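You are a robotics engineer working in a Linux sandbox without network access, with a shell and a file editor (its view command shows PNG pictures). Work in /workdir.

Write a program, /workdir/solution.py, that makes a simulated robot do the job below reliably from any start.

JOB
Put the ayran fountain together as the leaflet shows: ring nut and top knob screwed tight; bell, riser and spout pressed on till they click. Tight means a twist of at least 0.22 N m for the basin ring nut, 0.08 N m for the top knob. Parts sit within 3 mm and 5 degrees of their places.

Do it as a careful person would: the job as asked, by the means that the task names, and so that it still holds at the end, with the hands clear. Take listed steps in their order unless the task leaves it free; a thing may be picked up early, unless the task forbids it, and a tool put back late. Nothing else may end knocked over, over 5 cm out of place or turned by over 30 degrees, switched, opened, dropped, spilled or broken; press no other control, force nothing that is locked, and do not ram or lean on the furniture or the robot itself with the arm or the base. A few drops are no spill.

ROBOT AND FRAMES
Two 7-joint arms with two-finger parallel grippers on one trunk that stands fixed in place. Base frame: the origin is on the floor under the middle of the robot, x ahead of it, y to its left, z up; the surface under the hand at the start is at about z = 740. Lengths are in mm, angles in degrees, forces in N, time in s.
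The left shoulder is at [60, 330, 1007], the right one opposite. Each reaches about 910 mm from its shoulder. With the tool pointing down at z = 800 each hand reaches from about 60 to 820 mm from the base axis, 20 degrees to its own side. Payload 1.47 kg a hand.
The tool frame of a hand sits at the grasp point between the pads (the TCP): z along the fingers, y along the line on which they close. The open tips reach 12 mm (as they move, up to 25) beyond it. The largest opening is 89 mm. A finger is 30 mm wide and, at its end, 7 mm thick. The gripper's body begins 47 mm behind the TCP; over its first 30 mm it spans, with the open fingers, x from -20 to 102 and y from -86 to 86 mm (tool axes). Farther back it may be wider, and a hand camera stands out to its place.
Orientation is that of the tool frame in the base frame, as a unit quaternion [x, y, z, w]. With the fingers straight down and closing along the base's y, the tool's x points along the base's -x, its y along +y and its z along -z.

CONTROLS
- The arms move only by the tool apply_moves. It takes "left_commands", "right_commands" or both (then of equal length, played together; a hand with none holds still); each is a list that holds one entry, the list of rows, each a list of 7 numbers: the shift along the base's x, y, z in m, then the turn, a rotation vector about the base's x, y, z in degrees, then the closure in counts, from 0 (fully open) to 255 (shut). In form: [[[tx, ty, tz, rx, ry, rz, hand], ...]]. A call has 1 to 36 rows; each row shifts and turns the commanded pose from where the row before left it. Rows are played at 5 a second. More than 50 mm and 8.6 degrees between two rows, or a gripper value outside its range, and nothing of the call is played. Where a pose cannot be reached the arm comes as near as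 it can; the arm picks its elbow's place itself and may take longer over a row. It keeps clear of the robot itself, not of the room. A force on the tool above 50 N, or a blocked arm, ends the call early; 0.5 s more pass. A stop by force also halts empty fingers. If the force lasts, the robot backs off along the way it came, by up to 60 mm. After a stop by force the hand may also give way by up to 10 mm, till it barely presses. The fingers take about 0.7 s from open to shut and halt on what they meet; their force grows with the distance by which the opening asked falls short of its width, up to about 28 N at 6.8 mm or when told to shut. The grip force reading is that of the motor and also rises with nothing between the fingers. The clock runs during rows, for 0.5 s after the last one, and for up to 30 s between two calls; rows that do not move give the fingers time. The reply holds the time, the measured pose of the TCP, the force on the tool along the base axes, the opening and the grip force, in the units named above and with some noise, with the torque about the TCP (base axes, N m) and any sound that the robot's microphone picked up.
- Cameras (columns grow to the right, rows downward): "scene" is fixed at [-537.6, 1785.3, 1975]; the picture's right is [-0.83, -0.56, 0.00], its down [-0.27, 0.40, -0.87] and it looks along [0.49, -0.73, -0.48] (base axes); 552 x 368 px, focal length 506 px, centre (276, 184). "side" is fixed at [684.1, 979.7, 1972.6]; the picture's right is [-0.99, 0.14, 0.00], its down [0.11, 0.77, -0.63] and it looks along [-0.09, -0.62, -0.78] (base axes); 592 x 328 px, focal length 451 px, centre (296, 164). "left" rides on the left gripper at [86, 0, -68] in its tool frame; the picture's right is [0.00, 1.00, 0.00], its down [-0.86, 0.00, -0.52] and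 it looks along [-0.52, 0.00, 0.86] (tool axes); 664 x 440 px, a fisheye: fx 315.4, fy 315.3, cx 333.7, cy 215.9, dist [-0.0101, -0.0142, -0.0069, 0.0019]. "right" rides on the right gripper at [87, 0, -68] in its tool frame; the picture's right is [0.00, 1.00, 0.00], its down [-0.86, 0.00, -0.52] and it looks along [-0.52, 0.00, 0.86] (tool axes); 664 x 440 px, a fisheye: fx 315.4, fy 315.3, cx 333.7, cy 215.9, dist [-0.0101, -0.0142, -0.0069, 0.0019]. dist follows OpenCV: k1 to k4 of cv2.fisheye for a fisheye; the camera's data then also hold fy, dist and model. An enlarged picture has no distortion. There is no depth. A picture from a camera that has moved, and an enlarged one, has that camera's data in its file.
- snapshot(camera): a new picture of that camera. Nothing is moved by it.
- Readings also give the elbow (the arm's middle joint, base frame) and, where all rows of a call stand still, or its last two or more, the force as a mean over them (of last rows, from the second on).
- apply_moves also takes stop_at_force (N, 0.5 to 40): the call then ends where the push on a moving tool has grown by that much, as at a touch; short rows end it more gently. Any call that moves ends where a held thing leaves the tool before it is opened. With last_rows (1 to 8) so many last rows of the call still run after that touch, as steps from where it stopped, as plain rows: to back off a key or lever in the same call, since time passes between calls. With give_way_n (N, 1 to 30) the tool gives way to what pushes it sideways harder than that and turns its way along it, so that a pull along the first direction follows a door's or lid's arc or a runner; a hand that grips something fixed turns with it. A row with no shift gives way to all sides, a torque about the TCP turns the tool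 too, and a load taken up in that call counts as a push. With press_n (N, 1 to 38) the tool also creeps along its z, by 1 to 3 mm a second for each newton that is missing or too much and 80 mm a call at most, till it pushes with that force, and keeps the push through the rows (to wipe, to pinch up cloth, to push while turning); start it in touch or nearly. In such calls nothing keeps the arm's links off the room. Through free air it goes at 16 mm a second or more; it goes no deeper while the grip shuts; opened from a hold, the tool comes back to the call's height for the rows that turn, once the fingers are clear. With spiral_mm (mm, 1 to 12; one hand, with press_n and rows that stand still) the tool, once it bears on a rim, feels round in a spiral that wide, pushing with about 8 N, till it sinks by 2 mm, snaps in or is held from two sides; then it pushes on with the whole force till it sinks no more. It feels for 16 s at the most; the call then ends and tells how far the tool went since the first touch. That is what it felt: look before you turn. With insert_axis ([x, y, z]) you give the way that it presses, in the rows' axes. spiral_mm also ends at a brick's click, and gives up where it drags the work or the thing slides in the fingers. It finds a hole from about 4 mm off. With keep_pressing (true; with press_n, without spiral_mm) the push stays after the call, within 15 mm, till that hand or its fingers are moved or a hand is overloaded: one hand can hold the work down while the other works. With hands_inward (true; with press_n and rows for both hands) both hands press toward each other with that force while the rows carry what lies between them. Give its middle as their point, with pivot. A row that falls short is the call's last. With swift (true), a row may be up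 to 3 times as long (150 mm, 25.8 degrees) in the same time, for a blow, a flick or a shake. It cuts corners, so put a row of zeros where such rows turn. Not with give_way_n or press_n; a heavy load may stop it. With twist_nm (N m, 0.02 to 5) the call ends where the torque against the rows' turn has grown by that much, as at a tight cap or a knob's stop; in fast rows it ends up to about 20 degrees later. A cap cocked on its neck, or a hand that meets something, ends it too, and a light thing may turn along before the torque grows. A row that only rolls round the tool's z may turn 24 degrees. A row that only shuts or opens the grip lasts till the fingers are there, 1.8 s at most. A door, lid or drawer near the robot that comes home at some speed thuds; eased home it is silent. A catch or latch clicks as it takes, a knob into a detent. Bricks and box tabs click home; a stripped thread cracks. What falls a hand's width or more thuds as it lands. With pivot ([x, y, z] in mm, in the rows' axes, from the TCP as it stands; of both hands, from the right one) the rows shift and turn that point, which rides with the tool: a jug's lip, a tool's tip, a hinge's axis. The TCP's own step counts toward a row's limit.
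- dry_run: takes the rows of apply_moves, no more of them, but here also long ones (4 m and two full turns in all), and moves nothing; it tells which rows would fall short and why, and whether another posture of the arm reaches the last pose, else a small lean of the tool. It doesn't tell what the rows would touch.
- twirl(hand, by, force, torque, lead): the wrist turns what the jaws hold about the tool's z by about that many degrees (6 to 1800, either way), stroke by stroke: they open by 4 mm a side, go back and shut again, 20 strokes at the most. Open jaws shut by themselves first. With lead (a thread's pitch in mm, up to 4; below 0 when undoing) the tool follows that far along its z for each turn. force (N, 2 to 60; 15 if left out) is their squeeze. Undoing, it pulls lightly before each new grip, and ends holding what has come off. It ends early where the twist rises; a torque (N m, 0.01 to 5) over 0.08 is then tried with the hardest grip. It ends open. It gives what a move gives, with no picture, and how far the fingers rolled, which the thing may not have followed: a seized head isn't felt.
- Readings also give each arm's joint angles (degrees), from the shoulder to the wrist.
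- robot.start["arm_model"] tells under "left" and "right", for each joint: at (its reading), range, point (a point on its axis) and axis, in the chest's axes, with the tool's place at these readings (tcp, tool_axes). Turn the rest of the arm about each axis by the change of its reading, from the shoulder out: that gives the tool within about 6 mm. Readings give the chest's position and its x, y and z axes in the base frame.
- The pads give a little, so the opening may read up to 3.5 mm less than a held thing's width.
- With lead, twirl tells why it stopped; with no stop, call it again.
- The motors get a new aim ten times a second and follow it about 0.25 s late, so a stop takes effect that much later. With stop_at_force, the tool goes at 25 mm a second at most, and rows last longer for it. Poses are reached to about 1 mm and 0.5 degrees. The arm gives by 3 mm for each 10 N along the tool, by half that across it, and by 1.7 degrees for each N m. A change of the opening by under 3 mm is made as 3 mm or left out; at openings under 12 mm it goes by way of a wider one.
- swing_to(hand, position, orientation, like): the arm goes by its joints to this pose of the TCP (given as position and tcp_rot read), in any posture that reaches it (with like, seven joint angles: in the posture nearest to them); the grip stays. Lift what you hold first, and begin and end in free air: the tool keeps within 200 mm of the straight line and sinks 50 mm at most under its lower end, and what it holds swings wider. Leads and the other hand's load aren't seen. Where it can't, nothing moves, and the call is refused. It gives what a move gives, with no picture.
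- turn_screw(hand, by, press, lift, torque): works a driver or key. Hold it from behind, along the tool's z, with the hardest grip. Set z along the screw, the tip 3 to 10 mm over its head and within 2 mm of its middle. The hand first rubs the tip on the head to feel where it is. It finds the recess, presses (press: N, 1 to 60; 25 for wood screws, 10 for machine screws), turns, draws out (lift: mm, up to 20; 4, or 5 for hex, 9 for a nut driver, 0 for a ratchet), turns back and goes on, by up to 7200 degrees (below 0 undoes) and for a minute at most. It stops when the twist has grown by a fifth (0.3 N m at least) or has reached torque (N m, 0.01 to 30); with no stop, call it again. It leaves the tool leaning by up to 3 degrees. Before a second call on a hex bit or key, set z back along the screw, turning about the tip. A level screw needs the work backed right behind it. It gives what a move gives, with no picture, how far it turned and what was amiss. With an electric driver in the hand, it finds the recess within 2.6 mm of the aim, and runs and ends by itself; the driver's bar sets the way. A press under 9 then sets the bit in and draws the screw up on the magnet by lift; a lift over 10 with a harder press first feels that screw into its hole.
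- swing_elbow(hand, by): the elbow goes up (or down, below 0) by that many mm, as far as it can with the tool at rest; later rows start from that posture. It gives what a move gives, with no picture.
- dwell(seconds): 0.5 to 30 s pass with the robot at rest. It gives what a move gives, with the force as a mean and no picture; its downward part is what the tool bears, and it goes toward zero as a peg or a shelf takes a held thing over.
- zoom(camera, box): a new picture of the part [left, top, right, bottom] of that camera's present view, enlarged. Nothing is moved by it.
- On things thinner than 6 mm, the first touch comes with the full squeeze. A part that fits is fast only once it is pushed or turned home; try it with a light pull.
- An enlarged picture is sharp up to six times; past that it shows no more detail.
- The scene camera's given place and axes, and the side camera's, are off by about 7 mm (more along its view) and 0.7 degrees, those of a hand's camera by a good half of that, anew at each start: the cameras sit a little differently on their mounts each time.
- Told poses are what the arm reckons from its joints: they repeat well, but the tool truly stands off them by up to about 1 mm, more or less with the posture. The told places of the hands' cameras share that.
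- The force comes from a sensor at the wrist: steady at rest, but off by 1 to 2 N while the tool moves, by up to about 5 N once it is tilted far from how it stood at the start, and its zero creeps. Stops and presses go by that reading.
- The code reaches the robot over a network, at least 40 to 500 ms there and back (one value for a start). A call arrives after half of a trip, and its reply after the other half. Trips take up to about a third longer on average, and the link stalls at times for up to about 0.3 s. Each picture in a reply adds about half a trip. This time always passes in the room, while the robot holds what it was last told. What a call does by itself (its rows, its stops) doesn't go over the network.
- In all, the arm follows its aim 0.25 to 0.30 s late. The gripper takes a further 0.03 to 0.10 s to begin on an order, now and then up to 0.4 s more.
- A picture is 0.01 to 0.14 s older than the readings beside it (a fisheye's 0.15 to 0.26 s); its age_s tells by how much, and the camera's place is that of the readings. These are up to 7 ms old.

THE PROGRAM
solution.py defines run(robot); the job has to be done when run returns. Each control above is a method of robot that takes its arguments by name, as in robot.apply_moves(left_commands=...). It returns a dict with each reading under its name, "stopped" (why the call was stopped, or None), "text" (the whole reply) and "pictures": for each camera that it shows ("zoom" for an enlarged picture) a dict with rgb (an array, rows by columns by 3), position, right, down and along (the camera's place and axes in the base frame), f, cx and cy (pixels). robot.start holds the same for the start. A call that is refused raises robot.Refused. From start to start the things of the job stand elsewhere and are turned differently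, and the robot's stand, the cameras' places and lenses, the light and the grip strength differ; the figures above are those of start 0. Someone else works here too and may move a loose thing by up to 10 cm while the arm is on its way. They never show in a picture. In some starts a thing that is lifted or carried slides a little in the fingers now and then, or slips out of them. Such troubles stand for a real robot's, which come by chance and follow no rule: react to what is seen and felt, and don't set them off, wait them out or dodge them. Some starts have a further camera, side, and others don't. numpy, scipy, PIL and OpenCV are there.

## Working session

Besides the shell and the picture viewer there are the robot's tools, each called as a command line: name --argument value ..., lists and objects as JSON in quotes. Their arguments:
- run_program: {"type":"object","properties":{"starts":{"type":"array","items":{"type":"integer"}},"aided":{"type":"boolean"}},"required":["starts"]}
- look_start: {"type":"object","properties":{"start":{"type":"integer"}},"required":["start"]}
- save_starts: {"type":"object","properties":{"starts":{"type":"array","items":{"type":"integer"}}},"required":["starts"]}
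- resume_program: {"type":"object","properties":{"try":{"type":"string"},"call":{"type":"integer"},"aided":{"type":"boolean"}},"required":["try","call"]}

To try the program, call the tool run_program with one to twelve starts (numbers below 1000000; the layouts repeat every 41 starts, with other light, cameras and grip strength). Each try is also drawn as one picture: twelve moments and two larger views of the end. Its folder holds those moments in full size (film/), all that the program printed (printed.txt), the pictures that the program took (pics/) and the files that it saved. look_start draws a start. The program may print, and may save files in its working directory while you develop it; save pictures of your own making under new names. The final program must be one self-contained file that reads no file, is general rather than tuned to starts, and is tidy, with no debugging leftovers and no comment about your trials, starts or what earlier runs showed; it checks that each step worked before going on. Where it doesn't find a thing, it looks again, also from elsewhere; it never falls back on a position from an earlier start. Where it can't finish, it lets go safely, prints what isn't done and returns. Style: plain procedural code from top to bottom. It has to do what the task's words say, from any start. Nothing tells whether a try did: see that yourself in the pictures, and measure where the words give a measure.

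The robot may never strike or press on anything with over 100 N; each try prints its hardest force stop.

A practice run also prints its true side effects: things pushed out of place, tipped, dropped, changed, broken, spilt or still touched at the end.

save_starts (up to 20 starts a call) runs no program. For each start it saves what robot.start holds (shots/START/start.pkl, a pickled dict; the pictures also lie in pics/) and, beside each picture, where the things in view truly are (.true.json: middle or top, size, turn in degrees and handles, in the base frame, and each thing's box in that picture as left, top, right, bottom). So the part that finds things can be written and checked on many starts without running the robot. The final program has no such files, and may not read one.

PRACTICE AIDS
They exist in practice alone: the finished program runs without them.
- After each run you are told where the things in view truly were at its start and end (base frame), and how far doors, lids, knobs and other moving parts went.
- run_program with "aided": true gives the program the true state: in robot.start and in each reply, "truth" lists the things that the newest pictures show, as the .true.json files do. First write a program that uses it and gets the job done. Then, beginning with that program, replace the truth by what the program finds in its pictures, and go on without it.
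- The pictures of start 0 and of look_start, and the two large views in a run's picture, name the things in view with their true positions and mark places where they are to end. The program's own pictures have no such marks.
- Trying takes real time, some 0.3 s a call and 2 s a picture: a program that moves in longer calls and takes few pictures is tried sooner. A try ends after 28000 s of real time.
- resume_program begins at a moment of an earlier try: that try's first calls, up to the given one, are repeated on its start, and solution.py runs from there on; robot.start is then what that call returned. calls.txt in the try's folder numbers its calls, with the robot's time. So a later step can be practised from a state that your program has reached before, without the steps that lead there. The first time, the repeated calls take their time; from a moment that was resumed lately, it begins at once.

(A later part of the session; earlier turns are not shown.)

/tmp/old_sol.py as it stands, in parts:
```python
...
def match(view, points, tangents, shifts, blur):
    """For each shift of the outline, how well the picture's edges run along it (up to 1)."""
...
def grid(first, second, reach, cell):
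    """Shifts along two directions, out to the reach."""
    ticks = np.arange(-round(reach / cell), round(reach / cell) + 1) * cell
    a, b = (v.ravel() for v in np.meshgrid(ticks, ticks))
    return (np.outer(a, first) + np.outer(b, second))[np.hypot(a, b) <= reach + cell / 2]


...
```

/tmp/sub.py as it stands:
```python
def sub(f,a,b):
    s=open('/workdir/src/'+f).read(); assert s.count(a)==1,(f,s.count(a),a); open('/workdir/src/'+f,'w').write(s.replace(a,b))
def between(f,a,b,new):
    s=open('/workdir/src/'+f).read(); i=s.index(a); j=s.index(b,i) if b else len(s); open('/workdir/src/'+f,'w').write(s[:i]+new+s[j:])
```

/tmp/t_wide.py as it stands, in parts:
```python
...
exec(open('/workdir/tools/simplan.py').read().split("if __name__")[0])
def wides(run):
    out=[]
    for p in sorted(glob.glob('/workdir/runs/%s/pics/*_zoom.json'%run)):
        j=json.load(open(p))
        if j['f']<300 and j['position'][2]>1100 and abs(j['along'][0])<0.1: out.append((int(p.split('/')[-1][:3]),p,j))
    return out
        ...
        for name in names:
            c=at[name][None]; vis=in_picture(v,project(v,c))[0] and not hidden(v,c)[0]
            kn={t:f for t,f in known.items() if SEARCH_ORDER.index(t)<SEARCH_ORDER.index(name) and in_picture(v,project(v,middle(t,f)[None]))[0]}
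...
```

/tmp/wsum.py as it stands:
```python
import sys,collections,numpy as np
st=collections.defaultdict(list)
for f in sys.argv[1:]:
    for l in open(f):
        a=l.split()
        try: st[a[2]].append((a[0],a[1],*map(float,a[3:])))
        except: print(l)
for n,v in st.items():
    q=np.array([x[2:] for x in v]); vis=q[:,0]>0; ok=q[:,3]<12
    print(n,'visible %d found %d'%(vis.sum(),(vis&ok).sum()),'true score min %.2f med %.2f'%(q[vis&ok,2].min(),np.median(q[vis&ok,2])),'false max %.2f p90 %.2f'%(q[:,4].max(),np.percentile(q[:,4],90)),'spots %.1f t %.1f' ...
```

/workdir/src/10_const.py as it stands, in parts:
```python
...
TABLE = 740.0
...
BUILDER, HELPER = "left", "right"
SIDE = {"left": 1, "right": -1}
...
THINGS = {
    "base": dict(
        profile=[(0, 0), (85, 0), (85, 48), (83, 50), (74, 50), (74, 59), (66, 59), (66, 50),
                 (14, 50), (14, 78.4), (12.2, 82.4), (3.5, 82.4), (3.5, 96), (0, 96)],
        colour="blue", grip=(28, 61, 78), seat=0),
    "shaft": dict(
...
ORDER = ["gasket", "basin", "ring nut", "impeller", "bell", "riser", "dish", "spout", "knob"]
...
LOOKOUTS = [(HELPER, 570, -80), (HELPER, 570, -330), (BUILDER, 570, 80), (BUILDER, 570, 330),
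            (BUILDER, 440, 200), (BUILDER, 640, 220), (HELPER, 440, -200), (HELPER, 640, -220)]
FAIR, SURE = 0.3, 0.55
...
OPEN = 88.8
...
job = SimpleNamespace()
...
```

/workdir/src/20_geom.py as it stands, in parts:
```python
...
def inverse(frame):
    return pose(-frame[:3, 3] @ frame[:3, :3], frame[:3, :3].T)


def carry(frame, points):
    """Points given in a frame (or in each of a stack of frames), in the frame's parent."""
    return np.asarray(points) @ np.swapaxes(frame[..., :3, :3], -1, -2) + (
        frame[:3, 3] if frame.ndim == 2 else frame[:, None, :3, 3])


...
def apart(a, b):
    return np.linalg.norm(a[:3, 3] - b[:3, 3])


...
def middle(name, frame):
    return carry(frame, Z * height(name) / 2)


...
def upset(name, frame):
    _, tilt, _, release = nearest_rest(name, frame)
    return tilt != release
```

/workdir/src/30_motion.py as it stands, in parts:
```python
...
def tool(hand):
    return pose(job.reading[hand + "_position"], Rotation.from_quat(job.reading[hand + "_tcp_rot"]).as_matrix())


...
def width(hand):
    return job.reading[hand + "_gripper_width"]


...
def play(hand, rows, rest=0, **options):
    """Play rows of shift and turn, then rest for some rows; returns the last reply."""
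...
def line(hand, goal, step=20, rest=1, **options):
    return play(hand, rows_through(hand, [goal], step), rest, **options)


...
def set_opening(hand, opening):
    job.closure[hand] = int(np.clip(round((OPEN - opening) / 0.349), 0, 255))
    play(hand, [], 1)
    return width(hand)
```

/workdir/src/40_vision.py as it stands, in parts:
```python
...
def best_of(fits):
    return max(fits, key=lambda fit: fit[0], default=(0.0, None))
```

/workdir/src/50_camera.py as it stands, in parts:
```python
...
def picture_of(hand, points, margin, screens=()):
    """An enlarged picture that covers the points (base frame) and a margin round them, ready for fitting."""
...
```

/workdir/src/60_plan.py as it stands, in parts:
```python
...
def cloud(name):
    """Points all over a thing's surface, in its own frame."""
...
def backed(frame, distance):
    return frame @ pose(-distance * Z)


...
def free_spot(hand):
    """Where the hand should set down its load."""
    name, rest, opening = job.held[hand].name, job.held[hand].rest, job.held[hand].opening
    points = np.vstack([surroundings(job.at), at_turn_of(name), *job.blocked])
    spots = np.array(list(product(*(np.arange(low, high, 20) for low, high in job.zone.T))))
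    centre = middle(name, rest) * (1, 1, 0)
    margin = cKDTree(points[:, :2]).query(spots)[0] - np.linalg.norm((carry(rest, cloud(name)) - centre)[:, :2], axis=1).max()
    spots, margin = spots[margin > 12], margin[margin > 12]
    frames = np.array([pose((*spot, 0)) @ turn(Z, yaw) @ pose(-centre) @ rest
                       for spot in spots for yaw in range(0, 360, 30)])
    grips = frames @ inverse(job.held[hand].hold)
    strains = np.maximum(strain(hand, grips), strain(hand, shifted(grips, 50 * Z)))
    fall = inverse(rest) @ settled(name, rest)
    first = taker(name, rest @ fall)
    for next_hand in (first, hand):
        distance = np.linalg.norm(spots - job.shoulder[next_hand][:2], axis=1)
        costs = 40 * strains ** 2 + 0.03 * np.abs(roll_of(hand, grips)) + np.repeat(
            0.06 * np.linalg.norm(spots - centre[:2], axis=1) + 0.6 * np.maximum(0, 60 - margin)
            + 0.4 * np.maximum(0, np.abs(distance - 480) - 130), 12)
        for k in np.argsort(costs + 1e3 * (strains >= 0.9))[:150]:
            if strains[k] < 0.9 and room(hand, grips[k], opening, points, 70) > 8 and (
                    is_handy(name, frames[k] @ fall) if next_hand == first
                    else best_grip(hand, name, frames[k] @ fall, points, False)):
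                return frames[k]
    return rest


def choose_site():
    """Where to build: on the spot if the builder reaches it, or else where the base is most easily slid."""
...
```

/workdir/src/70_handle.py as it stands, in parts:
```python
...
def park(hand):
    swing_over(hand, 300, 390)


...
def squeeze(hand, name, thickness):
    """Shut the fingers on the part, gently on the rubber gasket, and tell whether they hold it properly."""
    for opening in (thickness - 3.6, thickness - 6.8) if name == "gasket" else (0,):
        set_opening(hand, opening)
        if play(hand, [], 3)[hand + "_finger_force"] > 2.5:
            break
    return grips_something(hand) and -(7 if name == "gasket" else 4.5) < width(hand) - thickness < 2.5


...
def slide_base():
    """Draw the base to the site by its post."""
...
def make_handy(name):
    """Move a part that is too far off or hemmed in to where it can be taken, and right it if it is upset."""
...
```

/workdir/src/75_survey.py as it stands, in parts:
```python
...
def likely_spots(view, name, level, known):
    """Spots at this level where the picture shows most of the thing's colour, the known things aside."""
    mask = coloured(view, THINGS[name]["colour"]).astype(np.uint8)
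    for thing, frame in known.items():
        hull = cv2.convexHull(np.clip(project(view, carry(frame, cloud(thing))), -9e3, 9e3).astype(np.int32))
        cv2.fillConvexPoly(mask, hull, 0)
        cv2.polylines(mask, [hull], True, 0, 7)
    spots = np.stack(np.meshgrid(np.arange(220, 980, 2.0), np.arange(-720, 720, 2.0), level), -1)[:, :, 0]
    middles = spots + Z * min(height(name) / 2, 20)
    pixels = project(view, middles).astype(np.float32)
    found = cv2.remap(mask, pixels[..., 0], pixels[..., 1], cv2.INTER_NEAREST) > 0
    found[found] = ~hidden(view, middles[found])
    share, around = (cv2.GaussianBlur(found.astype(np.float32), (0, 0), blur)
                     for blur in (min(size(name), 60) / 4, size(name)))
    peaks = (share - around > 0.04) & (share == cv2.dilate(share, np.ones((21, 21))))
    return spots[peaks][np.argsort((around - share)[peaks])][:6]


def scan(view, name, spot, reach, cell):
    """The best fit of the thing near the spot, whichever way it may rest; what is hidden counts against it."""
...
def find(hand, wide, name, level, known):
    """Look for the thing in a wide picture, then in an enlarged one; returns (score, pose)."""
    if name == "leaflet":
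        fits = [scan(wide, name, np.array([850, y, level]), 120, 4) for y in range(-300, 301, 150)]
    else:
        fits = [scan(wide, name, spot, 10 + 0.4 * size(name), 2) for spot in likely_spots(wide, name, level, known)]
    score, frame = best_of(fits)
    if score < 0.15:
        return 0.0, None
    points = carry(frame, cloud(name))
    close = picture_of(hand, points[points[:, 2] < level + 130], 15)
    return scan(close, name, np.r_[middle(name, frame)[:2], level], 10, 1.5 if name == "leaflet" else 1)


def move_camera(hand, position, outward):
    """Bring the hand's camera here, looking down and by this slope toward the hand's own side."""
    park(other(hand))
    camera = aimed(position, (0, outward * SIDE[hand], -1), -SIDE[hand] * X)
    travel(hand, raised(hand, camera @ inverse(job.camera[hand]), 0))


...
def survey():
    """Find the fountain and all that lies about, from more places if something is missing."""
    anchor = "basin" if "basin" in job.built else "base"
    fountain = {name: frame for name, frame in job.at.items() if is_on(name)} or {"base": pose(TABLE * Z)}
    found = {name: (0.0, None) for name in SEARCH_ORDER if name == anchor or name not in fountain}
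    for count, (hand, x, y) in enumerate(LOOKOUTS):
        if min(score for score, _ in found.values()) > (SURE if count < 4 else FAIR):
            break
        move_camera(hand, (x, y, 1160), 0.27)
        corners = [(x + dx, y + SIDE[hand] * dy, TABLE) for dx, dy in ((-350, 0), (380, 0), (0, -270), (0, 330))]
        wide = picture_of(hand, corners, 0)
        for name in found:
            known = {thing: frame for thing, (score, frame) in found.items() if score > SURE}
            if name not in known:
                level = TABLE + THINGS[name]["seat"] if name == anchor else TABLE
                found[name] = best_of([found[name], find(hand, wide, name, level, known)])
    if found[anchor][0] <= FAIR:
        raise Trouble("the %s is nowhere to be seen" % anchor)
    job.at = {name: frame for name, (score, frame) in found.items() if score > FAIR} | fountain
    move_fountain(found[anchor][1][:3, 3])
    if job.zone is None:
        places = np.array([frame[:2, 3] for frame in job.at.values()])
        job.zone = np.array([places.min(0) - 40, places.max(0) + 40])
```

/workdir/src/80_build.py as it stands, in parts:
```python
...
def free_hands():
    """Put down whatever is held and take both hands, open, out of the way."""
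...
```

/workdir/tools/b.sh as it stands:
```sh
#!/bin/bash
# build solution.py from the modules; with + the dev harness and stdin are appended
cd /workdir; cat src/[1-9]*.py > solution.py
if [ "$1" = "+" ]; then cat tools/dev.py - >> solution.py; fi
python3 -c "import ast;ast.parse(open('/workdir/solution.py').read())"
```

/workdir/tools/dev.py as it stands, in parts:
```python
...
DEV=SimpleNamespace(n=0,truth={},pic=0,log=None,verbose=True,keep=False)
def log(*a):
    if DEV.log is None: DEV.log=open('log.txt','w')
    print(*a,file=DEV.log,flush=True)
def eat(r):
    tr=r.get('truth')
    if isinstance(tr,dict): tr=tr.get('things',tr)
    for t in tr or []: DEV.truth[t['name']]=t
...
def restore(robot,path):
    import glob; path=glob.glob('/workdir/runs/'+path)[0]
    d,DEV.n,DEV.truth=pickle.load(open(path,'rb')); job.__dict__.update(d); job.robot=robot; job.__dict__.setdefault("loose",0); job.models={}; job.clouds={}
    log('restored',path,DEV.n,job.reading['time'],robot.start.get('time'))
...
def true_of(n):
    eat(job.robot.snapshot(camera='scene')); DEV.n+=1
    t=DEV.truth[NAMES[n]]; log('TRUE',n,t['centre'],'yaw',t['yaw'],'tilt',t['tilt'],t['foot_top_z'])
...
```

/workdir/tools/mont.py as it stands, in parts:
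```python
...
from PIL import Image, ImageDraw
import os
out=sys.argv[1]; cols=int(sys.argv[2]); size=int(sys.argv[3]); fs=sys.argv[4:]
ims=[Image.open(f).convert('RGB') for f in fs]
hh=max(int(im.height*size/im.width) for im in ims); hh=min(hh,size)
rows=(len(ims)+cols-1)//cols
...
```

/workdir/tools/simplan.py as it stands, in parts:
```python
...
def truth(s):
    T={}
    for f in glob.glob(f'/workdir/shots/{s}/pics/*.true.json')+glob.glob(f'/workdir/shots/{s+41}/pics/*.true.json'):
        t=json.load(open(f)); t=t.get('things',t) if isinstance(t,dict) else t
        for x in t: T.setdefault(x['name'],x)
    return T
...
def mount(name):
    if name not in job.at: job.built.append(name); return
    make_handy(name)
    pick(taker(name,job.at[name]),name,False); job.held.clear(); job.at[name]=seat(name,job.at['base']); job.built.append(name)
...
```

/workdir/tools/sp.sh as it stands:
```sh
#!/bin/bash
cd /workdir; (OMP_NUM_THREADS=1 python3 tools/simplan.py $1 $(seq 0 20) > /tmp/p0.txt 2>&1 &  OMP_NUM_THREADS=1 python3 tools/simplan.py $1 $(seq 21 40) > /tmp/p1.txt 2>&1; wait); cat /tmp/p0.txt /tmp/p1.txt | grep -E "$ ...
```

```bash
cd /workdir; python3 - <<'E'
s=open('/tmp/t_wide.py').read()
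s=s.replace("            c=at[name][None]","            if name not in at: continue\n            c=at[name][None]").replace("<13]","<18]")
s=s.replace("def wides(run)","import os\nif os.environ.get('OLD'):\n    o=open('/tmp/old_sol.py').read(); exec(o[o.index('def match('):o.index('def grid(')])\ndef wides(run)")
open('/tmp/t_wide.py','w').write(s)
E
sed -i 's/<12/<18/; s/>=12/>=18/' /tmp/wsum.py
cat > /tmp/w.sh <<'E'
(OMP_NUM_THREADS=1 python3 /tmp/t_wide.py 0 $1 > /tmp/w0.txt 2>/tmp/e0.txt & OMP_NUM_THREADS=1 python3 /tmp/t_wide.py 1 $1 > /tmp/w1.txt 2>/tmp/e1.txt; wait); python3 /tmp/wsum.py /tmp/w0.txt /tmp/w1.txt; cat /tmp/e0.txt /tmp/e1.txt | grep -E " 1 rank [1-9]|Error"
E
time bash /tmp/w.sh ring_nut,bell,riser,stand
```

```text
ring_nut visible 46 found 44 true score min 0.72 med 0.80 false max 0.84 p90 0.74 spots 6.0 t 1.6 miss [('7_start0', '171', 0.68, 396), ('1_start81', '33', 0.32, 676)]
bell visible 67 found 63 true score min 0.53 med 0.75 false max 0.82 p90 0.63 spots 6.0 t 3.9 miss [('7_start0', '171', 0.82, 319), ('7_start0', '175', 0.49, 743), ('7_start5', '154', 0.71, 254), ('7_start1', '39', 0.56, 53)]
riser visible 73 found 65 true score min 0.41 med 0.58 false max 0.62 p90 0.52 spots 6.0 t 1.8 miss [('1_start115', '13', 0.55, 449), ('1_start50', '12', 0.57, 104), ('1_start84', '14', 0.53, 354), ('7_start0', '163', 0.6, 282), ('7_start5', '12', 0.5, 45), ('7_start5', '154', 0.49, 308), ('1_start54', '11', 0.49, 554), ('7_start1', '13', 0.52, 439)]
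stand visible 64 found 64 true score min 0.76 med 0.91 false max 0.63 p90 0.53 spots 6.0 t 0.8 miss []
R 041_start115 13 riser 1 rank 6 of 6 spotrank 0 8 good 2
R 041_start50 12 riser 1 rank 2 of 6 spotrank 0 8 good 3
R 041_start84 14 riser 1 rank 1 of 6 spotrank 0 19 good 4
R 047_start0 163 riser 1 rank 2 of 6 spotrank 1 7 good 3
R 047_start0 171 ring nut 1 rank 6 of 6 spotrank 1 19 good 4
R 047_start0 171 bell 1 rank 1 of 6 spotrank 1 9 good 3
R 047_start0 175 bell 1 rank 6 of 6 spotrank 2 40 good 3
R 047_start5 12 riser 1 rank 6 of 6 spotrank 1 17 good 2
R 047_start5 154 bell 1 rank 1 of 6 spotrank 0 19 good 3
R 047_start5 154 riser 1 rank 1 of 6 spotrank 2 20 good 2
R 041_start54 11 riser 1 rank 2 of 6 spotrank 0 1 good 2
R 041_start81 33 ring nut 1 rank 6 of 6 spotrank 1 256 good 0
R 047_start1 13 riser 1 rank 1 of 6 spotrank 0 13 good 2
R 047_start1 39 bell 1 rank 6 of 6 spotrank 0 20 good 1
real	6m16.235s
user	11m38.457s
sys	0m1.477s
```

```bash
cd /workdir; time OLD=1 bash /tmp/w.sh riser,stand
```

```text
riser visible 73 found 59 true score min 0.38 med 0.53 false max 0.62 p90 0.51 spots 6.0 t 1.8 miss [('1_start115', '13', 0.54, 35), ('1_start50', '12', 0.51, 104), ('1_start57', '13', 0.53, 475), ('1_start67', '37', 0.43, 484), ('1_start84', '14', 0.51, 677), ('7_start0', '163', 0.53, 284), ('7_start5', '12', 0.53, 45), ('7_start5', '38', 0.62, 224)]
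stand visible 64 found 64 true score min 0.75 med 0.92 false max 0.65 p90 0.54 spots 6.0 t 0.7 miss []
R 041_start115 13 riser 1 rank 6 of 6 spotrank 0 8 good 2
R 041_start50 12 riser 1 rank 3 of 6 spotrank 0 8 good 1
R 041_start57 13 riser 1 rank 6 of 6 spotrank 0 7 good 3
R 041_start67 37 riser 1 rank 1 of 6 spotrank 1 6 good 0
R 041_start84 14 riser 1 rank 1 of 6 spotrank 0 19 good 2
R 047_start0 163 riser 1 rank 2 of 6 spotrank 1 7 good 1
R 047_start5 12 riser 1 rank 6 of 6 spotrank 1 17 good 1
R 047_start5 38 riser 1 rank 1 of 6 spotrank 1 19 good 3
R 041_start54 11 riser 1 rank 4 of 6 spotrank 0 1 good 3
R 041_start81 13 riser 1 rank 1 of 6 spotrank 0 8 good 0
R 041_start81 33 riser 1 rank 1 of 6 spotrank 0 4 good 0
R 047_start17 11 riser 1 rank 1 of 6 spotrank 0 14 good 3
R 047_start8 38 riser 1 rank 1 of 6 spotrank 0 8 good 0
R 047_start8 153 riser 1 rank 1 of 6 spotrank 0 8 good 1
real	1m50.604s
user	3m26.326s
sys	0m0.561s
```

```bash
cd /workdir; python3 - <<'E'
exec(open('/tmp/sub.py').read())
sub('75_survey.py',"[np.argsort((around - share)[peaks])][:6]","[np.argsort((around - share)[peaks])][:4]")
between('75_survey.py','''    score, frame = best_of(fits)
    if score < 0.15:''','def move_camera','''    best = (0.0, None)
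    for score, frame in sorted(fits, key=lambda fit: -fit[0]):
        if score < (0.15 if best[1] is None else 0.45) or best[0] > SURE + 0.05:
            break
        points = carry(frame, cloud(name))
        close = picture_of(hand, points[points[:, 2] < level + 130], 15)
        spot = np.r_[middle(name, frame)[:2], level]
        best = best_of([best, scan(close, name, spot, 12, 1.5 if name == "leaflet" else 1)])
    return best


''')
between('75_survey.py','''    for count, (hand, x, y) in enumerate(LOOKOUTS):''','''    if found[anchor][0] <= FAIR''','''    for hand, x, y in LOOKOUTS:
        wanted = [name for name, (score, frame) in found.items() if score <= SURE or upset(name, frame)]
        if not wanted:
            break
        move_camera(hand, (x, y, 1160), 0.27)
        corners = [(x + dx, y + SIDE[hand] * dy, TABLE) for dx, dy in ((-350, 0), (380, 0), (0, -270), (0, 330))]
        wide = picture_of(hand, corners, 0)
        for name in wanted:
            known = {thing: frame for thing, (score, frame) in found.items() if score > SURE and thing != name}
            level = TABLE + THINGS[name]["seat"] if name == anchor else TABLE
            found[name] = best_of([found[name], find(hand, wide, name, level, known)])
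''')
sub('60_plan.py','''            + 0.4 * np.maximum(0, np.abs(distance - 480) - 130), 12)''','''            + 0.4 * np.maximum(0, np.abs(distance - 480) - 130) + 0.1 * np.maximum(0, 100 - inside), 12)''')
sub('60_plan.py','''    fall = inverse(rest)''','''    inside = np.abs(spots[:, None] - job.zone).min((1, 2))
    fall = inverse(rest)''')
E
tools/sp.sh 0 "FAIL|SAME|HIT|Error"; tools/sp.sh 1 "FAIL|SAME|HIT|Error"; ls runs/047_start8/cp* runs/047_start12/cp*; tail -3 runs/047_start12/calls.txt;  tail -3 runs/047_start8/calls.txt
```

```text
runs/047_start12/cp_survey__132.pkl
runs/047_start12/cp_survey__167.pkl
runs/047_start12/cp_survey__7.pkl
runs/047_start12/cp_survey__96.pkl
runs/047_start8/cp_survey__100.pkl
runs/047_start8/cp_survey__6.pkl
218 441.8 s snapshot
219 441.9 s snapshot
220 442.1 s snapshot
188 387.9 s snapshot
189 388.1 s snapshot
190 388.2 s snapshot
```

```bash
cd /workdir; sed -n 184,188p runs/047_start8/calls.txt; cat > /tmp/r.py <<'E'
def run(robot):
    restore(robot,'047_start8/cp_survey__100.pkl'); job.reading=robot.start; DEV.n=187; DEV.cap=1e9; job.closure={BUILDER:0,HELPER:0}; job.held={}
    free_hands(); survey(); job.site=choose_site()
    for n in ORDER[:3]: make_handy(n)
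    if apart(job.site, job.at["base"]) > 1: slide_base()
    for n in ORDER[:3]: mount(n)
    park(BUILDER)
    true_of('ring nut')
E
tools/b.sh + < /tmp/r.py
```

```text
184 380.1 s apply_moves
185 383.3 s apply_moves
186 386.4 s swing_to
187 387.8 s apply_moves
188 387.9 s snapshot
```

resume_program --try "047_start8" --call 187 --aided true

```text
start 8: the program crashed; ended at 457 s after 36 calls; force stops 0; side effects: none; picture: runs/048_start8/film.png
truly, at the start (base frame, mm): fountain base middle [364.0, -18.0, 788.0], turned 91.0 degrees; basin gasket middle [531.0, -2.0, 744.0], turned 31.0 degrees; copper basin middle [646.0, 324.0, 770.0], turned -101.0 degrees; pump impeller middle [472.0, 292.0, 749.0], turned -177.0 degrees; foam dish middle [763.0, -284.0, 756.0], turned -92.0 degrees; basin ring nut middle [757.0, 104.0, 748.0], turned 87.0 degrees; pump bell middle [755.0, -53.0, 770.0], turned 95.0 degrees; riser tube middle [648.0, 0.0, 753.0], turned -62.0 degrees; twin spout middle [621.0, -367.0, 754.0], turned 148.0 degrees; top knob middle [589.0, -237.0, 751.0], turned 61.0 degrees; tube stand middle [655.0, -125.0, 751.0], turned -90.0 degrees
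truly, at the end (base frame, mm): 
Traceback (most recent call last):
  File "solution.py", line 1720, in run
    for n in ORDER[:3]: mount(n)
                        ~~~~~^^^
  File "solution.py", line 1690, in g
    try: r=f(*a,**k)
           ~^^^^^^^^
  File "solution.py", line 1558, in mount
    fetch(name)
    ~~~~~^^^^^^
  File "solution.py", line 1217, in fetch
    lift(BUILDER, rise)
    ~~~~^^^^^^^^^^^^^^^
  File "solution.py", line 1086, in lift
    check_load(hand)
    ~~~~~~~~~~^^^^^^
  File "solution.py", line 963, in check_load
    raise Trouble("the %s slipped out of the fingers" % job.held.pop(hand).name)
<run_path>.Trouble: the gasket slipped out of the fingers
```

```bash
cd /workdir; grep -E "CMP" runs/048_start8/log.txt | cut -c1-120; tail -12 runs/048_start8/log.txt | cut -c1-260; grep -h -A6 "pick left gasket False" runs/041*/log.txt >/dev/null; for f in runs/041*/log.txt; do awk '/^>> pick .* gasket/{p=1} p&&/stop_at_force.: 6/{q=4} q>0{print FILENAME,$0; q--; if(q==0)p=0}' $f | sed -E 's/ \[[^]]*\] F.*\] w / w /; s/ J \[.*\| / | /; s/runs.041_//; s/.log.txt//' | tail -3 | cut -c1-60 | tr '\n' ';'; echo; done
```

```text
CMP leaflet [855. -24. 740.] yaw -3.3 ([948.0, -34.0, 873.0], -94.0)
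CMP base err [-0.8  2.4  0. ]  yaw 0 true 91.0
CMP basin err [ 2.  -1.  -0.4]  yaw -0 true -101.0
CMP dish err [-0.2  3.7  0.2]  yaw 0 true -92.0
CMP gasket err [-0.6  2.6  0.5]  yaw 0 true 31.0
CMP impeller err [ 1.2 -0.3 -0.1]  yaw 29 true -150.0
CMP spout err [-4.230e+01  1.206e+02 -1.000e-01] lies yaw 59 true -117.0
CMP knob err [-125.6  110.5    1.3] lies yaw 71 true -122.0
CMP ring nut err [-1.633e+02 -4.060e+01  1.000e-01]  yaw -0 true 9.0
CMP stand err [-0.5  2.9 -0.1]  yaw 0 true -90.0
CMP bell err [-0.5  2.4  0.3]  yaw 0 true -7.0
CMP riser err [-0.4  2.6  0.1] lies yaw 3 true -62.0
== checkpoint mount_gasket_214 call 214
>> pick left gasket False call 214
215 t444 apply l  1 [571.4, 141.6, 1075.2] F [0.0, 0.0, 0.3] T [0.03, 0.02, -0.02] w 72.1 g 0.0 J [5, 9, 10, 90, 14, 77, -78] E [157, 313, 1288] | 
216 t449 apply l  23 [530.7, 0.8, 825.0] F [0.2, -0.2, 0.2] T [0.04, 0.03, -0.02] w 72.1 g 0.1 J [29, 29, 6, 102, -4, 48, 8] E [221, 233, 1238] | 
217 FIT look_closely ['gasket'] 0.98 at [531.2  -2.  739.8] moved [ 0.8 -2.6 -0.2] [-0. -0.  0.]
218 t450 apply l  1 [530.7, 0.7, 825.1] F [0.3, -0.2, 0.3] T [0.04, 0.05, -0.03] w 72.1 g 0.1 J [29, 29, 6, 102, -4, 48, 8] E [221, 233, 1238] | 
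219 t452 apply l  4 [531.3, -1.7, 792.9] F [0.2, -0.1, 0.2] T [0.01, 0.03, -0.03] w 72.1 g 0.1 J [30, 33, 6, 102, -4, 46, 8] E [234, 225, 1225] | 
220 t454 apply l {'stop_at_force': 6} 7 [531.2, -1.7, 764.4] F [0.0, -0.4, 0.1] T [0.05, 0.0, -0.03] w 72.1 g 0.0 J [30, 36, 6, 102, -6, 43, 9] E [243, 218, 1213] | 
221 t455 apply l  1 [531.1, -2.0, 764.7] F [0.1, -0.1, 0.9] T [-0.01, 0.04, -0.03] w 49.1 g 5.1 J [30, 36, 6, 102, -6, 43, 8] E [243, 218, 1213] | 
222 t456 apply l  3 [531.0, -1.8, 764.6] F [0.3, -0.1, 0.0] T [0.01, 0.05, -0.03] w 49.6 g 8.3 J [30, 36, 6, 102, -6, 43, 8] E [243, 218, 1213] | stopped in row 3 (left hand): the held thing left the tool
223 t457 apply l  6 [531.2, -2.3, 790.6] F [-0.1, 0.2, 0.8] T [-0.02, 0.0, -0.03] w 58.5 g 0.1 J [30, 33, 6, 102, -5, 46, 8] E [234, 224, 1224] | stopped in row 3 (left hand): the held thing left the tool
!! mount Trouble the gasket slipped out of the fingers
start115 94 t183 apply l  1 w 46.4 g 0.0 | ;start115 95 t185 apply l  3 w 50.8 g 0.0 | stopped in row 3 ;start115 96 t186 apply l  1 w 47.6 g 6.4 | ;
start47 170 t291 apply l  1 w 49.6 g 3.0 | ;start47 171 t292 apply l  3 w 49.6 g 2.7 | ;start47 172 t294 apply l  6 w 49.6 g 2.4 | ;
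start50 104 t228 apply l  1 w 49.1 g 2.7 | ;start50 105 t230 apply l  3 w 49.1 g 2.8 | ;start50 106 t232 apply l  6 w 49.1 g 2.7 | ;
start54 89 t143 apply l  1 w 50.0 g 3.9 | head pan, tilt: [-;start54 90 t144 apply l  3 w 50.0 g 3.5 | head pan, tilt: [-;start54 91 t146 apply l  6 w 50.0 g 3.5 | head pan, tilt: [-;
start57 88 t172 apply l  1 w 50.0 g 3.5 | ;start57 89 t173 apply l  3 w 50.0 g 4.0 | ;start57 90 t175 apply l  6 w 49.6 g 3.8 | ;
start61 89 t153 apply l  1 w 49.2 g 2.5 | ;start61 90 t154 apply l  3 w 49.2 g 2.4 | ;start61 91 t156 apply l  1 w 47.2 g 6.2 | ;
start67 97 t166 apply l  1 w 50.0 g 7.4 | head pan, tilt: [-;start67 98 t167 apply l  3 w 49.6 g 4.2 | head pan, tilt: [-;start67 99 t169 apply l  6 w 49.6 g 3.6 | head pan, tilt: [-;
start70 123 t227 apply l  1 w 49.5 g 3.3 | ;start70 124 t229 apply l  3 w 49.5 g 3.4 | ;start70 125 t231 apply l  6 w 49.5 g 3.9 | ;
start78 213 t416 apply l  1 w 50.0 g 3.1 | ;start78 214 t417 apply l  3 w 50.0 g 3.3 | ;start78 215 t419 apply l  6 w 50.0 g 3.5 | ;
start81 82 t150 apply l  1 w 50.0 g 3.7 | ;start81 83 t151 apply l  3 w 50.0 g 3.5 | ;start81 84 t153 apply l  6 w 50.0 g 3.3 | ;
start84 186 t340 apply l  1 w 49.6 g 3.5 | head pan, tilt: [;start84 187 t342 apply l  3 w 49.6 g 3.2 | head pan, tilt: [;start84 188 t344 apply l  6 w 49.6 g 3.0 | head pan, tilt: [;
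start85 105 t200 apply l  1 w 49.6 g 2.9 | ;start85 106 t202 apply l  3 w 49.9 g 2.1 | ;start85 107 t203 apply l  1 w 47.7 g 7.2 | ;
```

```bash
cd /workdir; for s in 115 61 85 47 50; do echo "== $s"; awk '/^>> set_on gasket/{p=1} /^>> check_seat gasket/{p=0} p' runs/041_start$s/log.txt | tail -7 | sed -E 's/ T \[[^]]*\]//; s/ J \[.*\| / | /' | cut -c1-150; done
```

```text
== 115
107 t203 apply l  3 [618.4, 64.4, 850.5] F [0.0, 0.4, 0.5] w 51.2 g 17.3 | 
108 t204 apply l  3 [618.0, 64.6, 850.0] F [-0.2, 0.8, 0.5] w 51.2 g 17.7 | 
>> lower gasket call 108
109 t211 apply l {'stop_at_force': 5} 27 [618.7, 65.0, 814.3] F [-1.4, 1.3, 4.1] w 51.2 g 17.3 | 
ABOVE 0.5
110 t212 apply l  1 [618.7, 64.9, 812.2] F [0.2, 0.7, 0.5] w 72.4 g 0.1 | 
111 t214 apply l  8 [618.6, 64.2, 876.8] F [0.0, 0.7, 0.8] w 72.4 g 0.0 | 
== 61
97 t166 apply l  4 [673.0, 201.9, 870.1] F [-0.1, 0.1, 0.0] w 47.2 g 6.4 | 
98 t168 apply l {'stop_at_force': 5} 7 [673.2, 201.3, 849.8] F [0.0, 0.1, 0.0] w 50.4 g 13.9 | 
>> lower gasket call 98
99 t174 apply l {'stop_at_force': 5} 27 [674.0, 201.0, 814.6] F [-1.4, 0.6, 3.7] w 50.4 g 14.6 | 
ABOVE 1.2
100 t174 apply l  1 [674.2, 201.0, 812.3] F [0.0, 0.0, 0.2] w 72.0 g 0.0 | 
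101 t177 apply l  8 [675.2, 199.8, 877.2] F [0.0, 0.2, 0.3] w 72.0 g 0.0 | 
== 85
118 t221 apply l  3 [607.0, 48.6, 851.7] F [-0.7, 0.4, -0.5] w 51.2 g 16.7 | 
119 t222 apply l  3 [607.1, 48.6, 851.6] F [-0.2, 0.5, -0.5] w 51.2 g 15.9 | 
>> lower gasket call 119
120 t228 apply l {'stop_at_force': 5} 27 [606.7, 48.7, 815.2] F [-0.7, 0.4, 1.7] w 51.2 g 16.1 | 
ABOVE -0.4
121 t230 apply l  1 [606.2, 49.0, 814.6] F [-0.3, 0.0, -0.7] w 72.3 g 0.1 | 
122 t232 apply l  8 [607.3, 48.0, 879.5] F [-0.5, 0.5, -0.7] w 72.3 g 0.1 | 
== 47
180 t306 apply l  3 [640.6, 102.0, 851.3] F [-0.2, -0.4, 0.3] w 51.2 g 7.2 | 
181 t307 apply l  3 [640.4, 102.1, 851.2] F [0.0, -0.3, 0.0] w 51.2 g 6.8 | 
>> lower gasket call 181
182 t313 apply l {'stop_at_force': 5} 27 [640.3, 102.6, 814.7] F [0.3, -0.6, 1.8] w 51.2 g 7.0 | 
ABOVE 0.0
183 t314 apply l  1 [639.8, 102.7, 813.6] F [0.1, -0.3, 0.3] w 71.6 g 0.1 | 
184 t316 apply l  8 [639.8, 102.7, 878.7] F [-0.1, -0.4, 0.0] w 71.6 g 0.0 | 
== 50
111 t243 apply l {'stop_at_force': 5} 7 [612.1, 35.8, 849.4] F [0.8, 0.3, 0.0] w 50.8 g 6.5 | 
112 t245 apply l  3 [613.3, 35.7, 849.6] F [0.7, 0.3, -0.2] w 50.8 g 5.8 | 
>> lower gasket call 112
113 t251 apply l {'stop_at_force': 5} 27 [613.6, 35.5, 814.5] F [-0.6, 1.4, 3.8] w 50.8 g 6.4 | 
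ABOVE 1.6
114 t253 apply l  1 [613.5, 35.6, 814.4] F [0.7, 0.5, 0.1] w 72.4 g 0.1 | 
115 t256 apply l  8 [614.9, 36.0, 877.1] F [0.9, 0.4, 0.1] w 72.4 g 0.0 | 
```

```bash
cd /workdir; tail -5 runs/048_start8/calls.txt; cat > /tmp/r.py <<'E'
def run(robot):
    restore(robot,'048_start8/cp_mount_gasket_214.pkl'); job.reading=robot.start; DEV.n=220; DEV.cap=1e9; job.closure={BUILDER:48,HELPER:0}; job.held={}
    for level in (3.6,6.8,9,6.8,3.6,5.2):
        for k in range(5):
            set_opening(BUILDER,72); play(BUILDER,[],1)
            job.closure[BUILDER]=int(round((OPEN-52+level)/0.349)); out=[]
            for i in range(5):
                r=play(BUILDER,[],1); out.append('%.1f/%.1f%s'%(width(BUILDER),r['left_finger_force'],'!'*bool(r['stopped'])))
            print(level,*out)
E
tools/b.sh + < /tmp/r.py
```

```text
219 451.6 s apply_moves
220 453.7 s apply_moves
221 454.7 s apply_moves
222 456.0 s apply_moves
223 457.0 s apply_moves
```

resume_program --try "048_start8" --call 220

```text
start 8: the program ran to its end; ended at 662 s after 210 calls; force stops 0; side effects: af gasket is still touched; picture: runs/049_start8/film.png
truly, at the start (base frame, mm): fountain base middle [364.0, -18.0, 788.0], turned 91.0 degrees; basin gasket middle [531.0, -2.0, 744.0], turned 31.0 degrees; copper basin middle [646.0, 324.0, 770.0], turned -101.0 degrees; pump impeller middle [472.0, 292.0, 749.0], turned -177.0 degrees; foam dish middle [763.0, -284.0, 756.0], turned -92.0 degrees; basin ring nut middle [757.0, 104.0, 748.0], turned 87.0 degrees; pump bell middle [755.0, -53.0, 770.0], turned 95.0 degrees; riser tube middle [648.0, 0.0, 753.0], turned -62.0 degrees; twin spout middle [621.0, -367.0, 754.0], turned 148.0 degrees; top knob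 middle [589.0, -237.0, 751.0], turned 61.0 degrees; tube stand middle [655.0, -125.0, 751.0], turned -90.0 degrees
truly, at the end (base frame, mm): 
3.6 49.1/4.6 50.8/2.5! 50.8/0.2! 49.1/4.4 49.1/4.4
3.6 49.6/3.9 49.6/3.7 49.6/3.9 49.6/3.6 49.6/4.2
3.6 46.8/21.8 50.8/0.2! 50.0/0.0 50.8/0.1 45.6/18.6
3.6 50.3/4.5! 50.0/6.6! 49.1/4.4 49.1/4.3 49.1/4.8
3.6 49.6/3.6 49.6/3.9 49.6/4.0 49.6/3.9 49.6/3.8
6.8 47.6/8.2 47.6/8.3 47.6/8.5 47.6/7.9 47.6/7.8
6.8 47.6/8.9 47.6/9.1 47.6/8.6 47.6/8.3 47.6/8.5
6.8 47.6/8.6 47.6/8.6 47.6/8.3 47.6/8.2 47.6/8.4
6.8 47.6/8.7 47.6/8.0 47.6/9.5 47.6/8.3 47.6/8.1
6.8 47.6/8.9 47.6/8.6 47.6/8.7 47.6/8.3 47.6/8.5
9 46.4/10.3 46.1/12.5 46.1/12.6 46.1/12.5 46.1/12.0
9 46.4/10.8 46.4/11.1 46.4/10.7 46.4/11.1 46.4/11.0
9 46.1/12.2 46.1/11.6 46.1/11.8 46.1/12.1 46.1/11.1
9 46.4/11.7 46.4/11.8 46.4/11.8 46.4/11.8 46.4/11.4
9 46.1/11.6 46.1/11.9 46.1/11.6 46.1/12.4 46.1/11.4
6.8 47.6/8.6 47.6/8.7 47.6/9.1 47.6/8.2 47.6/8.7
6.8 47.6/8.4 47.6/8.7 47.6/7.9 47.6/9.3 47.6/8.0
6.8 47.6/9.1 47.6/8.6 47.6/8.5 47.6/8.7 47.6/8.2
6.8 47.6/8.0 47.6/8.2 47.6/8.4 47.6/8.1 47.6/8.3
6.8 47.6/7.9 47.6/8.9 47.6/9.1 47.6/8.7 47.6/9.0
3.6 49.6/3.9 49.6/3.4 49.6/3.6 49.6/4.4 49.6/3.8
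3.6 49.1/4.7 50.0/2.7! 49.6/4.1 49.6/3.9 49.6/3.6
3.6 49.6/3.8 50.0/3.9 50.0/3.2 50.0/3.9 50.0/3.7
3.6 50.0/3.6! 49.6/3.8! 49.6/3.4 49.6/3.4 49.6/3.5
3.6 48.8/9.3 50.8/6.2! 49.6/4.1 50.0/3.4 49.6/3.8
5.2 48.8/5.6 48.8/5.5 48.8/5.4 48.8/5.1 48.8/5.7
5.2 48.8/5.2 48.8/5.5 48.8/5.9 48.8/5.8 48.8/5.4
5.2 44.9/20.8 50.0/1.6! 48.5/5.0 48.5/6.1 48.5/6.0
5.2 45.6/22.4 49.1/5.3! 48.5/6.4 48.5/6.6 48.5/6.0
5.2 48.5/6.2 48.5/6.1 48.5/6.1 48.5/6.3 48.5/6.0
```

```bash
cd /workdir; python3 - <<'E'
exec(open('/tmp/sub.py').read())
sub('70_handle.py','''    for opening in (thickness - 3.6, thickness - 6.8) if name == "gasket" else (0,):
        set_opening(hand, opening)
        if play(hand, [], 3)[hand + "_finger_force"] > 2.5:
            break
''','''    set_opening(hand, thickness - 7 if name == "gasket" else 0)
    play(hand, [], 3)
''')
E
cat > /tmp/r.py <<'E'
def run(robot):
    restore(robot,'048_start8/cp_mount_gasket_214.pkl'); job.reading=robot.start; DEV.n=220; DEV.cap=1e9; job.closure={BUILDER:48,HELPER:0}; job.held={}
    line(BUILDER,backed(tool(BUILDER),60))
    for n in ORDER[:3]: mount(n)
    true_of('ring nut'); eat(robot.snapshot(camera='left')); log(DEV.truth['basin ring nut'])
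E
tools/b.sh + < /tmp/r.py
```

```text
(no output)
```

resume_program --try "048_start8" --call 220 --aided true

```text
start 8: the program ran to its end; ended at 772 s after 68 calls; force stops 0; side effects: none; picture: runs/050_start8/film.png
truly, at the start (base frame, mm): fountain base middle [364.0, -18.0, 788.0], turned 91.0 degrees; basin gasket middle [531.0, -2.0, 744.0], turned 31.0 degrees; copper basin middle [646.0, 324.0, 770.0], turned -101.0 degrees; pump impeller middle [472.0, 292.0, 749.0], turned -177.0 degrees; foam dish middle [763.0, -284.0, 756.0], turned -92.0 degrees; basin ring nut middle [757.0, 104.0, 748.0], turned 87.0 degrees; pump bell middle [755.0, -53.0, 770.0], turned 95.0 degrees; riser tube middle [648.0, 0.0, 753.0], turned -62.0 degrees; twin spout middle [621.0, -367.0, 754.0], turned 148.0 degrees; top knob middle [589.0, -237.0, 751.0], turned 61.0 degrees; tube stand middle [655.0, -125.0, 751.0], turned -90.0 degrees
truly, at the end (base frame, mm): fountain base middle [364.0, -18.0, 788.0], turned 91.0 degrees; basin gasket middle [364.0, -18.0, 794.0], turned 46.0 degrees; copper basin middle [365.0, -18.0, 829.0], turned -147.0 degrees; pump impeller middle [548.0, 175.0, 749.0], turned -150.0 degrees; foam dish middle [764.0, -284.0, 756.0], turned -92.0 degrees; basin ring nut middle [364.0, -18.0, 810.0], turned -104.0 degrees; pump bell middle [289.0, -231.0, 770.0], turned -7.0 degrees; riser tube middle [648.0, 0.0, 753.0], turned -62.0 degrees; twin spout middle [646.0, -421.0, 754.0], turned -30.0 degrees; top knob middle [642.0, -319.0, 752.0], turned -20.0 degrees; tube stand middle [655.0, -125.0, 751.0], turned -90.0 degrees
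```

```bash
cd /workdir; awk '/^>> set_on ring nut/{p=1} p' runs/050_start8/log.txt | tail -16 | sed -E 's/ J \[.*\| / | /' | cut -c1-330
```

```text
275 t553 apply l {'stop_at_force': 5} 15 [364.5, -18.0, 833.7] F [0.2, -0.1, 0.0] T [0.02, 0.03, -0.02] w 42.8 g 27.8 | 
ABOVE 4.7
276 t554 apply l  1 [364.5, -18.1, 833.8] F [0.4, -0.2, 0.3] T [0.03, 0.05, -0.02] w 50.8 g 0.0 | 
277 t555 apply l  3 [364.1, -17.0, 836.0] F [0.2, -0.2, 0.1] T [0.02, 0.03, -0.02] w 50.8 g 0.0 | 
278 t556 apply l  3 [364.5, -17.3, 834.8] F [0.1, -0.4, 0.2] T [0.05, 0.02, -0.02] w 50.8 g 0.1 | 
279 t558 apply l  3 [364.4, -17.3, 835.7] F [0.0, -0.2, 0.2] T [0.02, 0.0, -0.02] w 50.8 g 0.0 | 
280 t622 twirl l {'by': 1800, 'force': 20, 'torque': 0.3, 'lead': 1}  [363.5, -18.2, 836.6] F [0.2, -0.2, 0.2] T [0.03, 0.03, 0.0] w 63.9 g 0.0 | fingers rolled: 1100.0 / strokes: 7
281 t684 twirl l {'by': 1800, 'force': 20, 'torque': 0.3, 'lead': 1}  [363.9, -18.1, 838.6] F [0.4, -0.5, 0.0] T [0.06, 0.06, -0.01] w 63.6 g 0.2 | fingers rolled: 900.0 / strokes: 6
282 t718 twirl l {'by': 1800, 'force': 20, 'torque': 0.3, 'lead': 1}  [364.6, -19.7, 849.4] F [0.6, -0.4, 0.2] T [0.02, 0.09, -0.07] w 8.0 g 27.9 | fingers rolled: 180.0 / strokes: 2 / stopped: the grip shut on nothing
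283 t767 twirl l {'by': 1800, 'force': 20, 'torque': 0.3, 'lead': 1}  [364.0, -17.8, 851.8] F [0.5, -0.3, 0.2] T [0.03, 0.08, -0.01] w 14.8 g 0.1 | fingers rolled: 568.0 / strokes: 6 / stopped: the twist at the wrist rose to the torque asked for
284 t768 apply l  1 [364.0, -17.8, 851.8] F [0.4, -0.5, 0.1] T [0.08, 0.07, 0.0] w 63.2 g 0.1 | 
285 t770 apply l  8 [362.8, -16.9, 916.5] F [0.5, -0.2, 0.1] T [0.02, 0.08, -0.01] w 63.2 g 0.2 | 
>> check_seat ring nut call 285
286 FIT check_seat ['ring nut'] 0.91 at [364.5 -18.3 802.3] moved [  0.2  -0.7 -12.2] [-0.6  0.2  0. ]
TRUE ring nut [364.0, -18.0, 810.0] yaw -104.0 tilt 180 [802.0, 818.0]
{'name': 'basin ring nut', 'centre': [364.0, -18.0, 810.0], 'size': [43.0, 43.0, 16.0], 'yaw': -104.0, 'tilt': 180, 'foot_top_z': [802.0, 818.0]}
```

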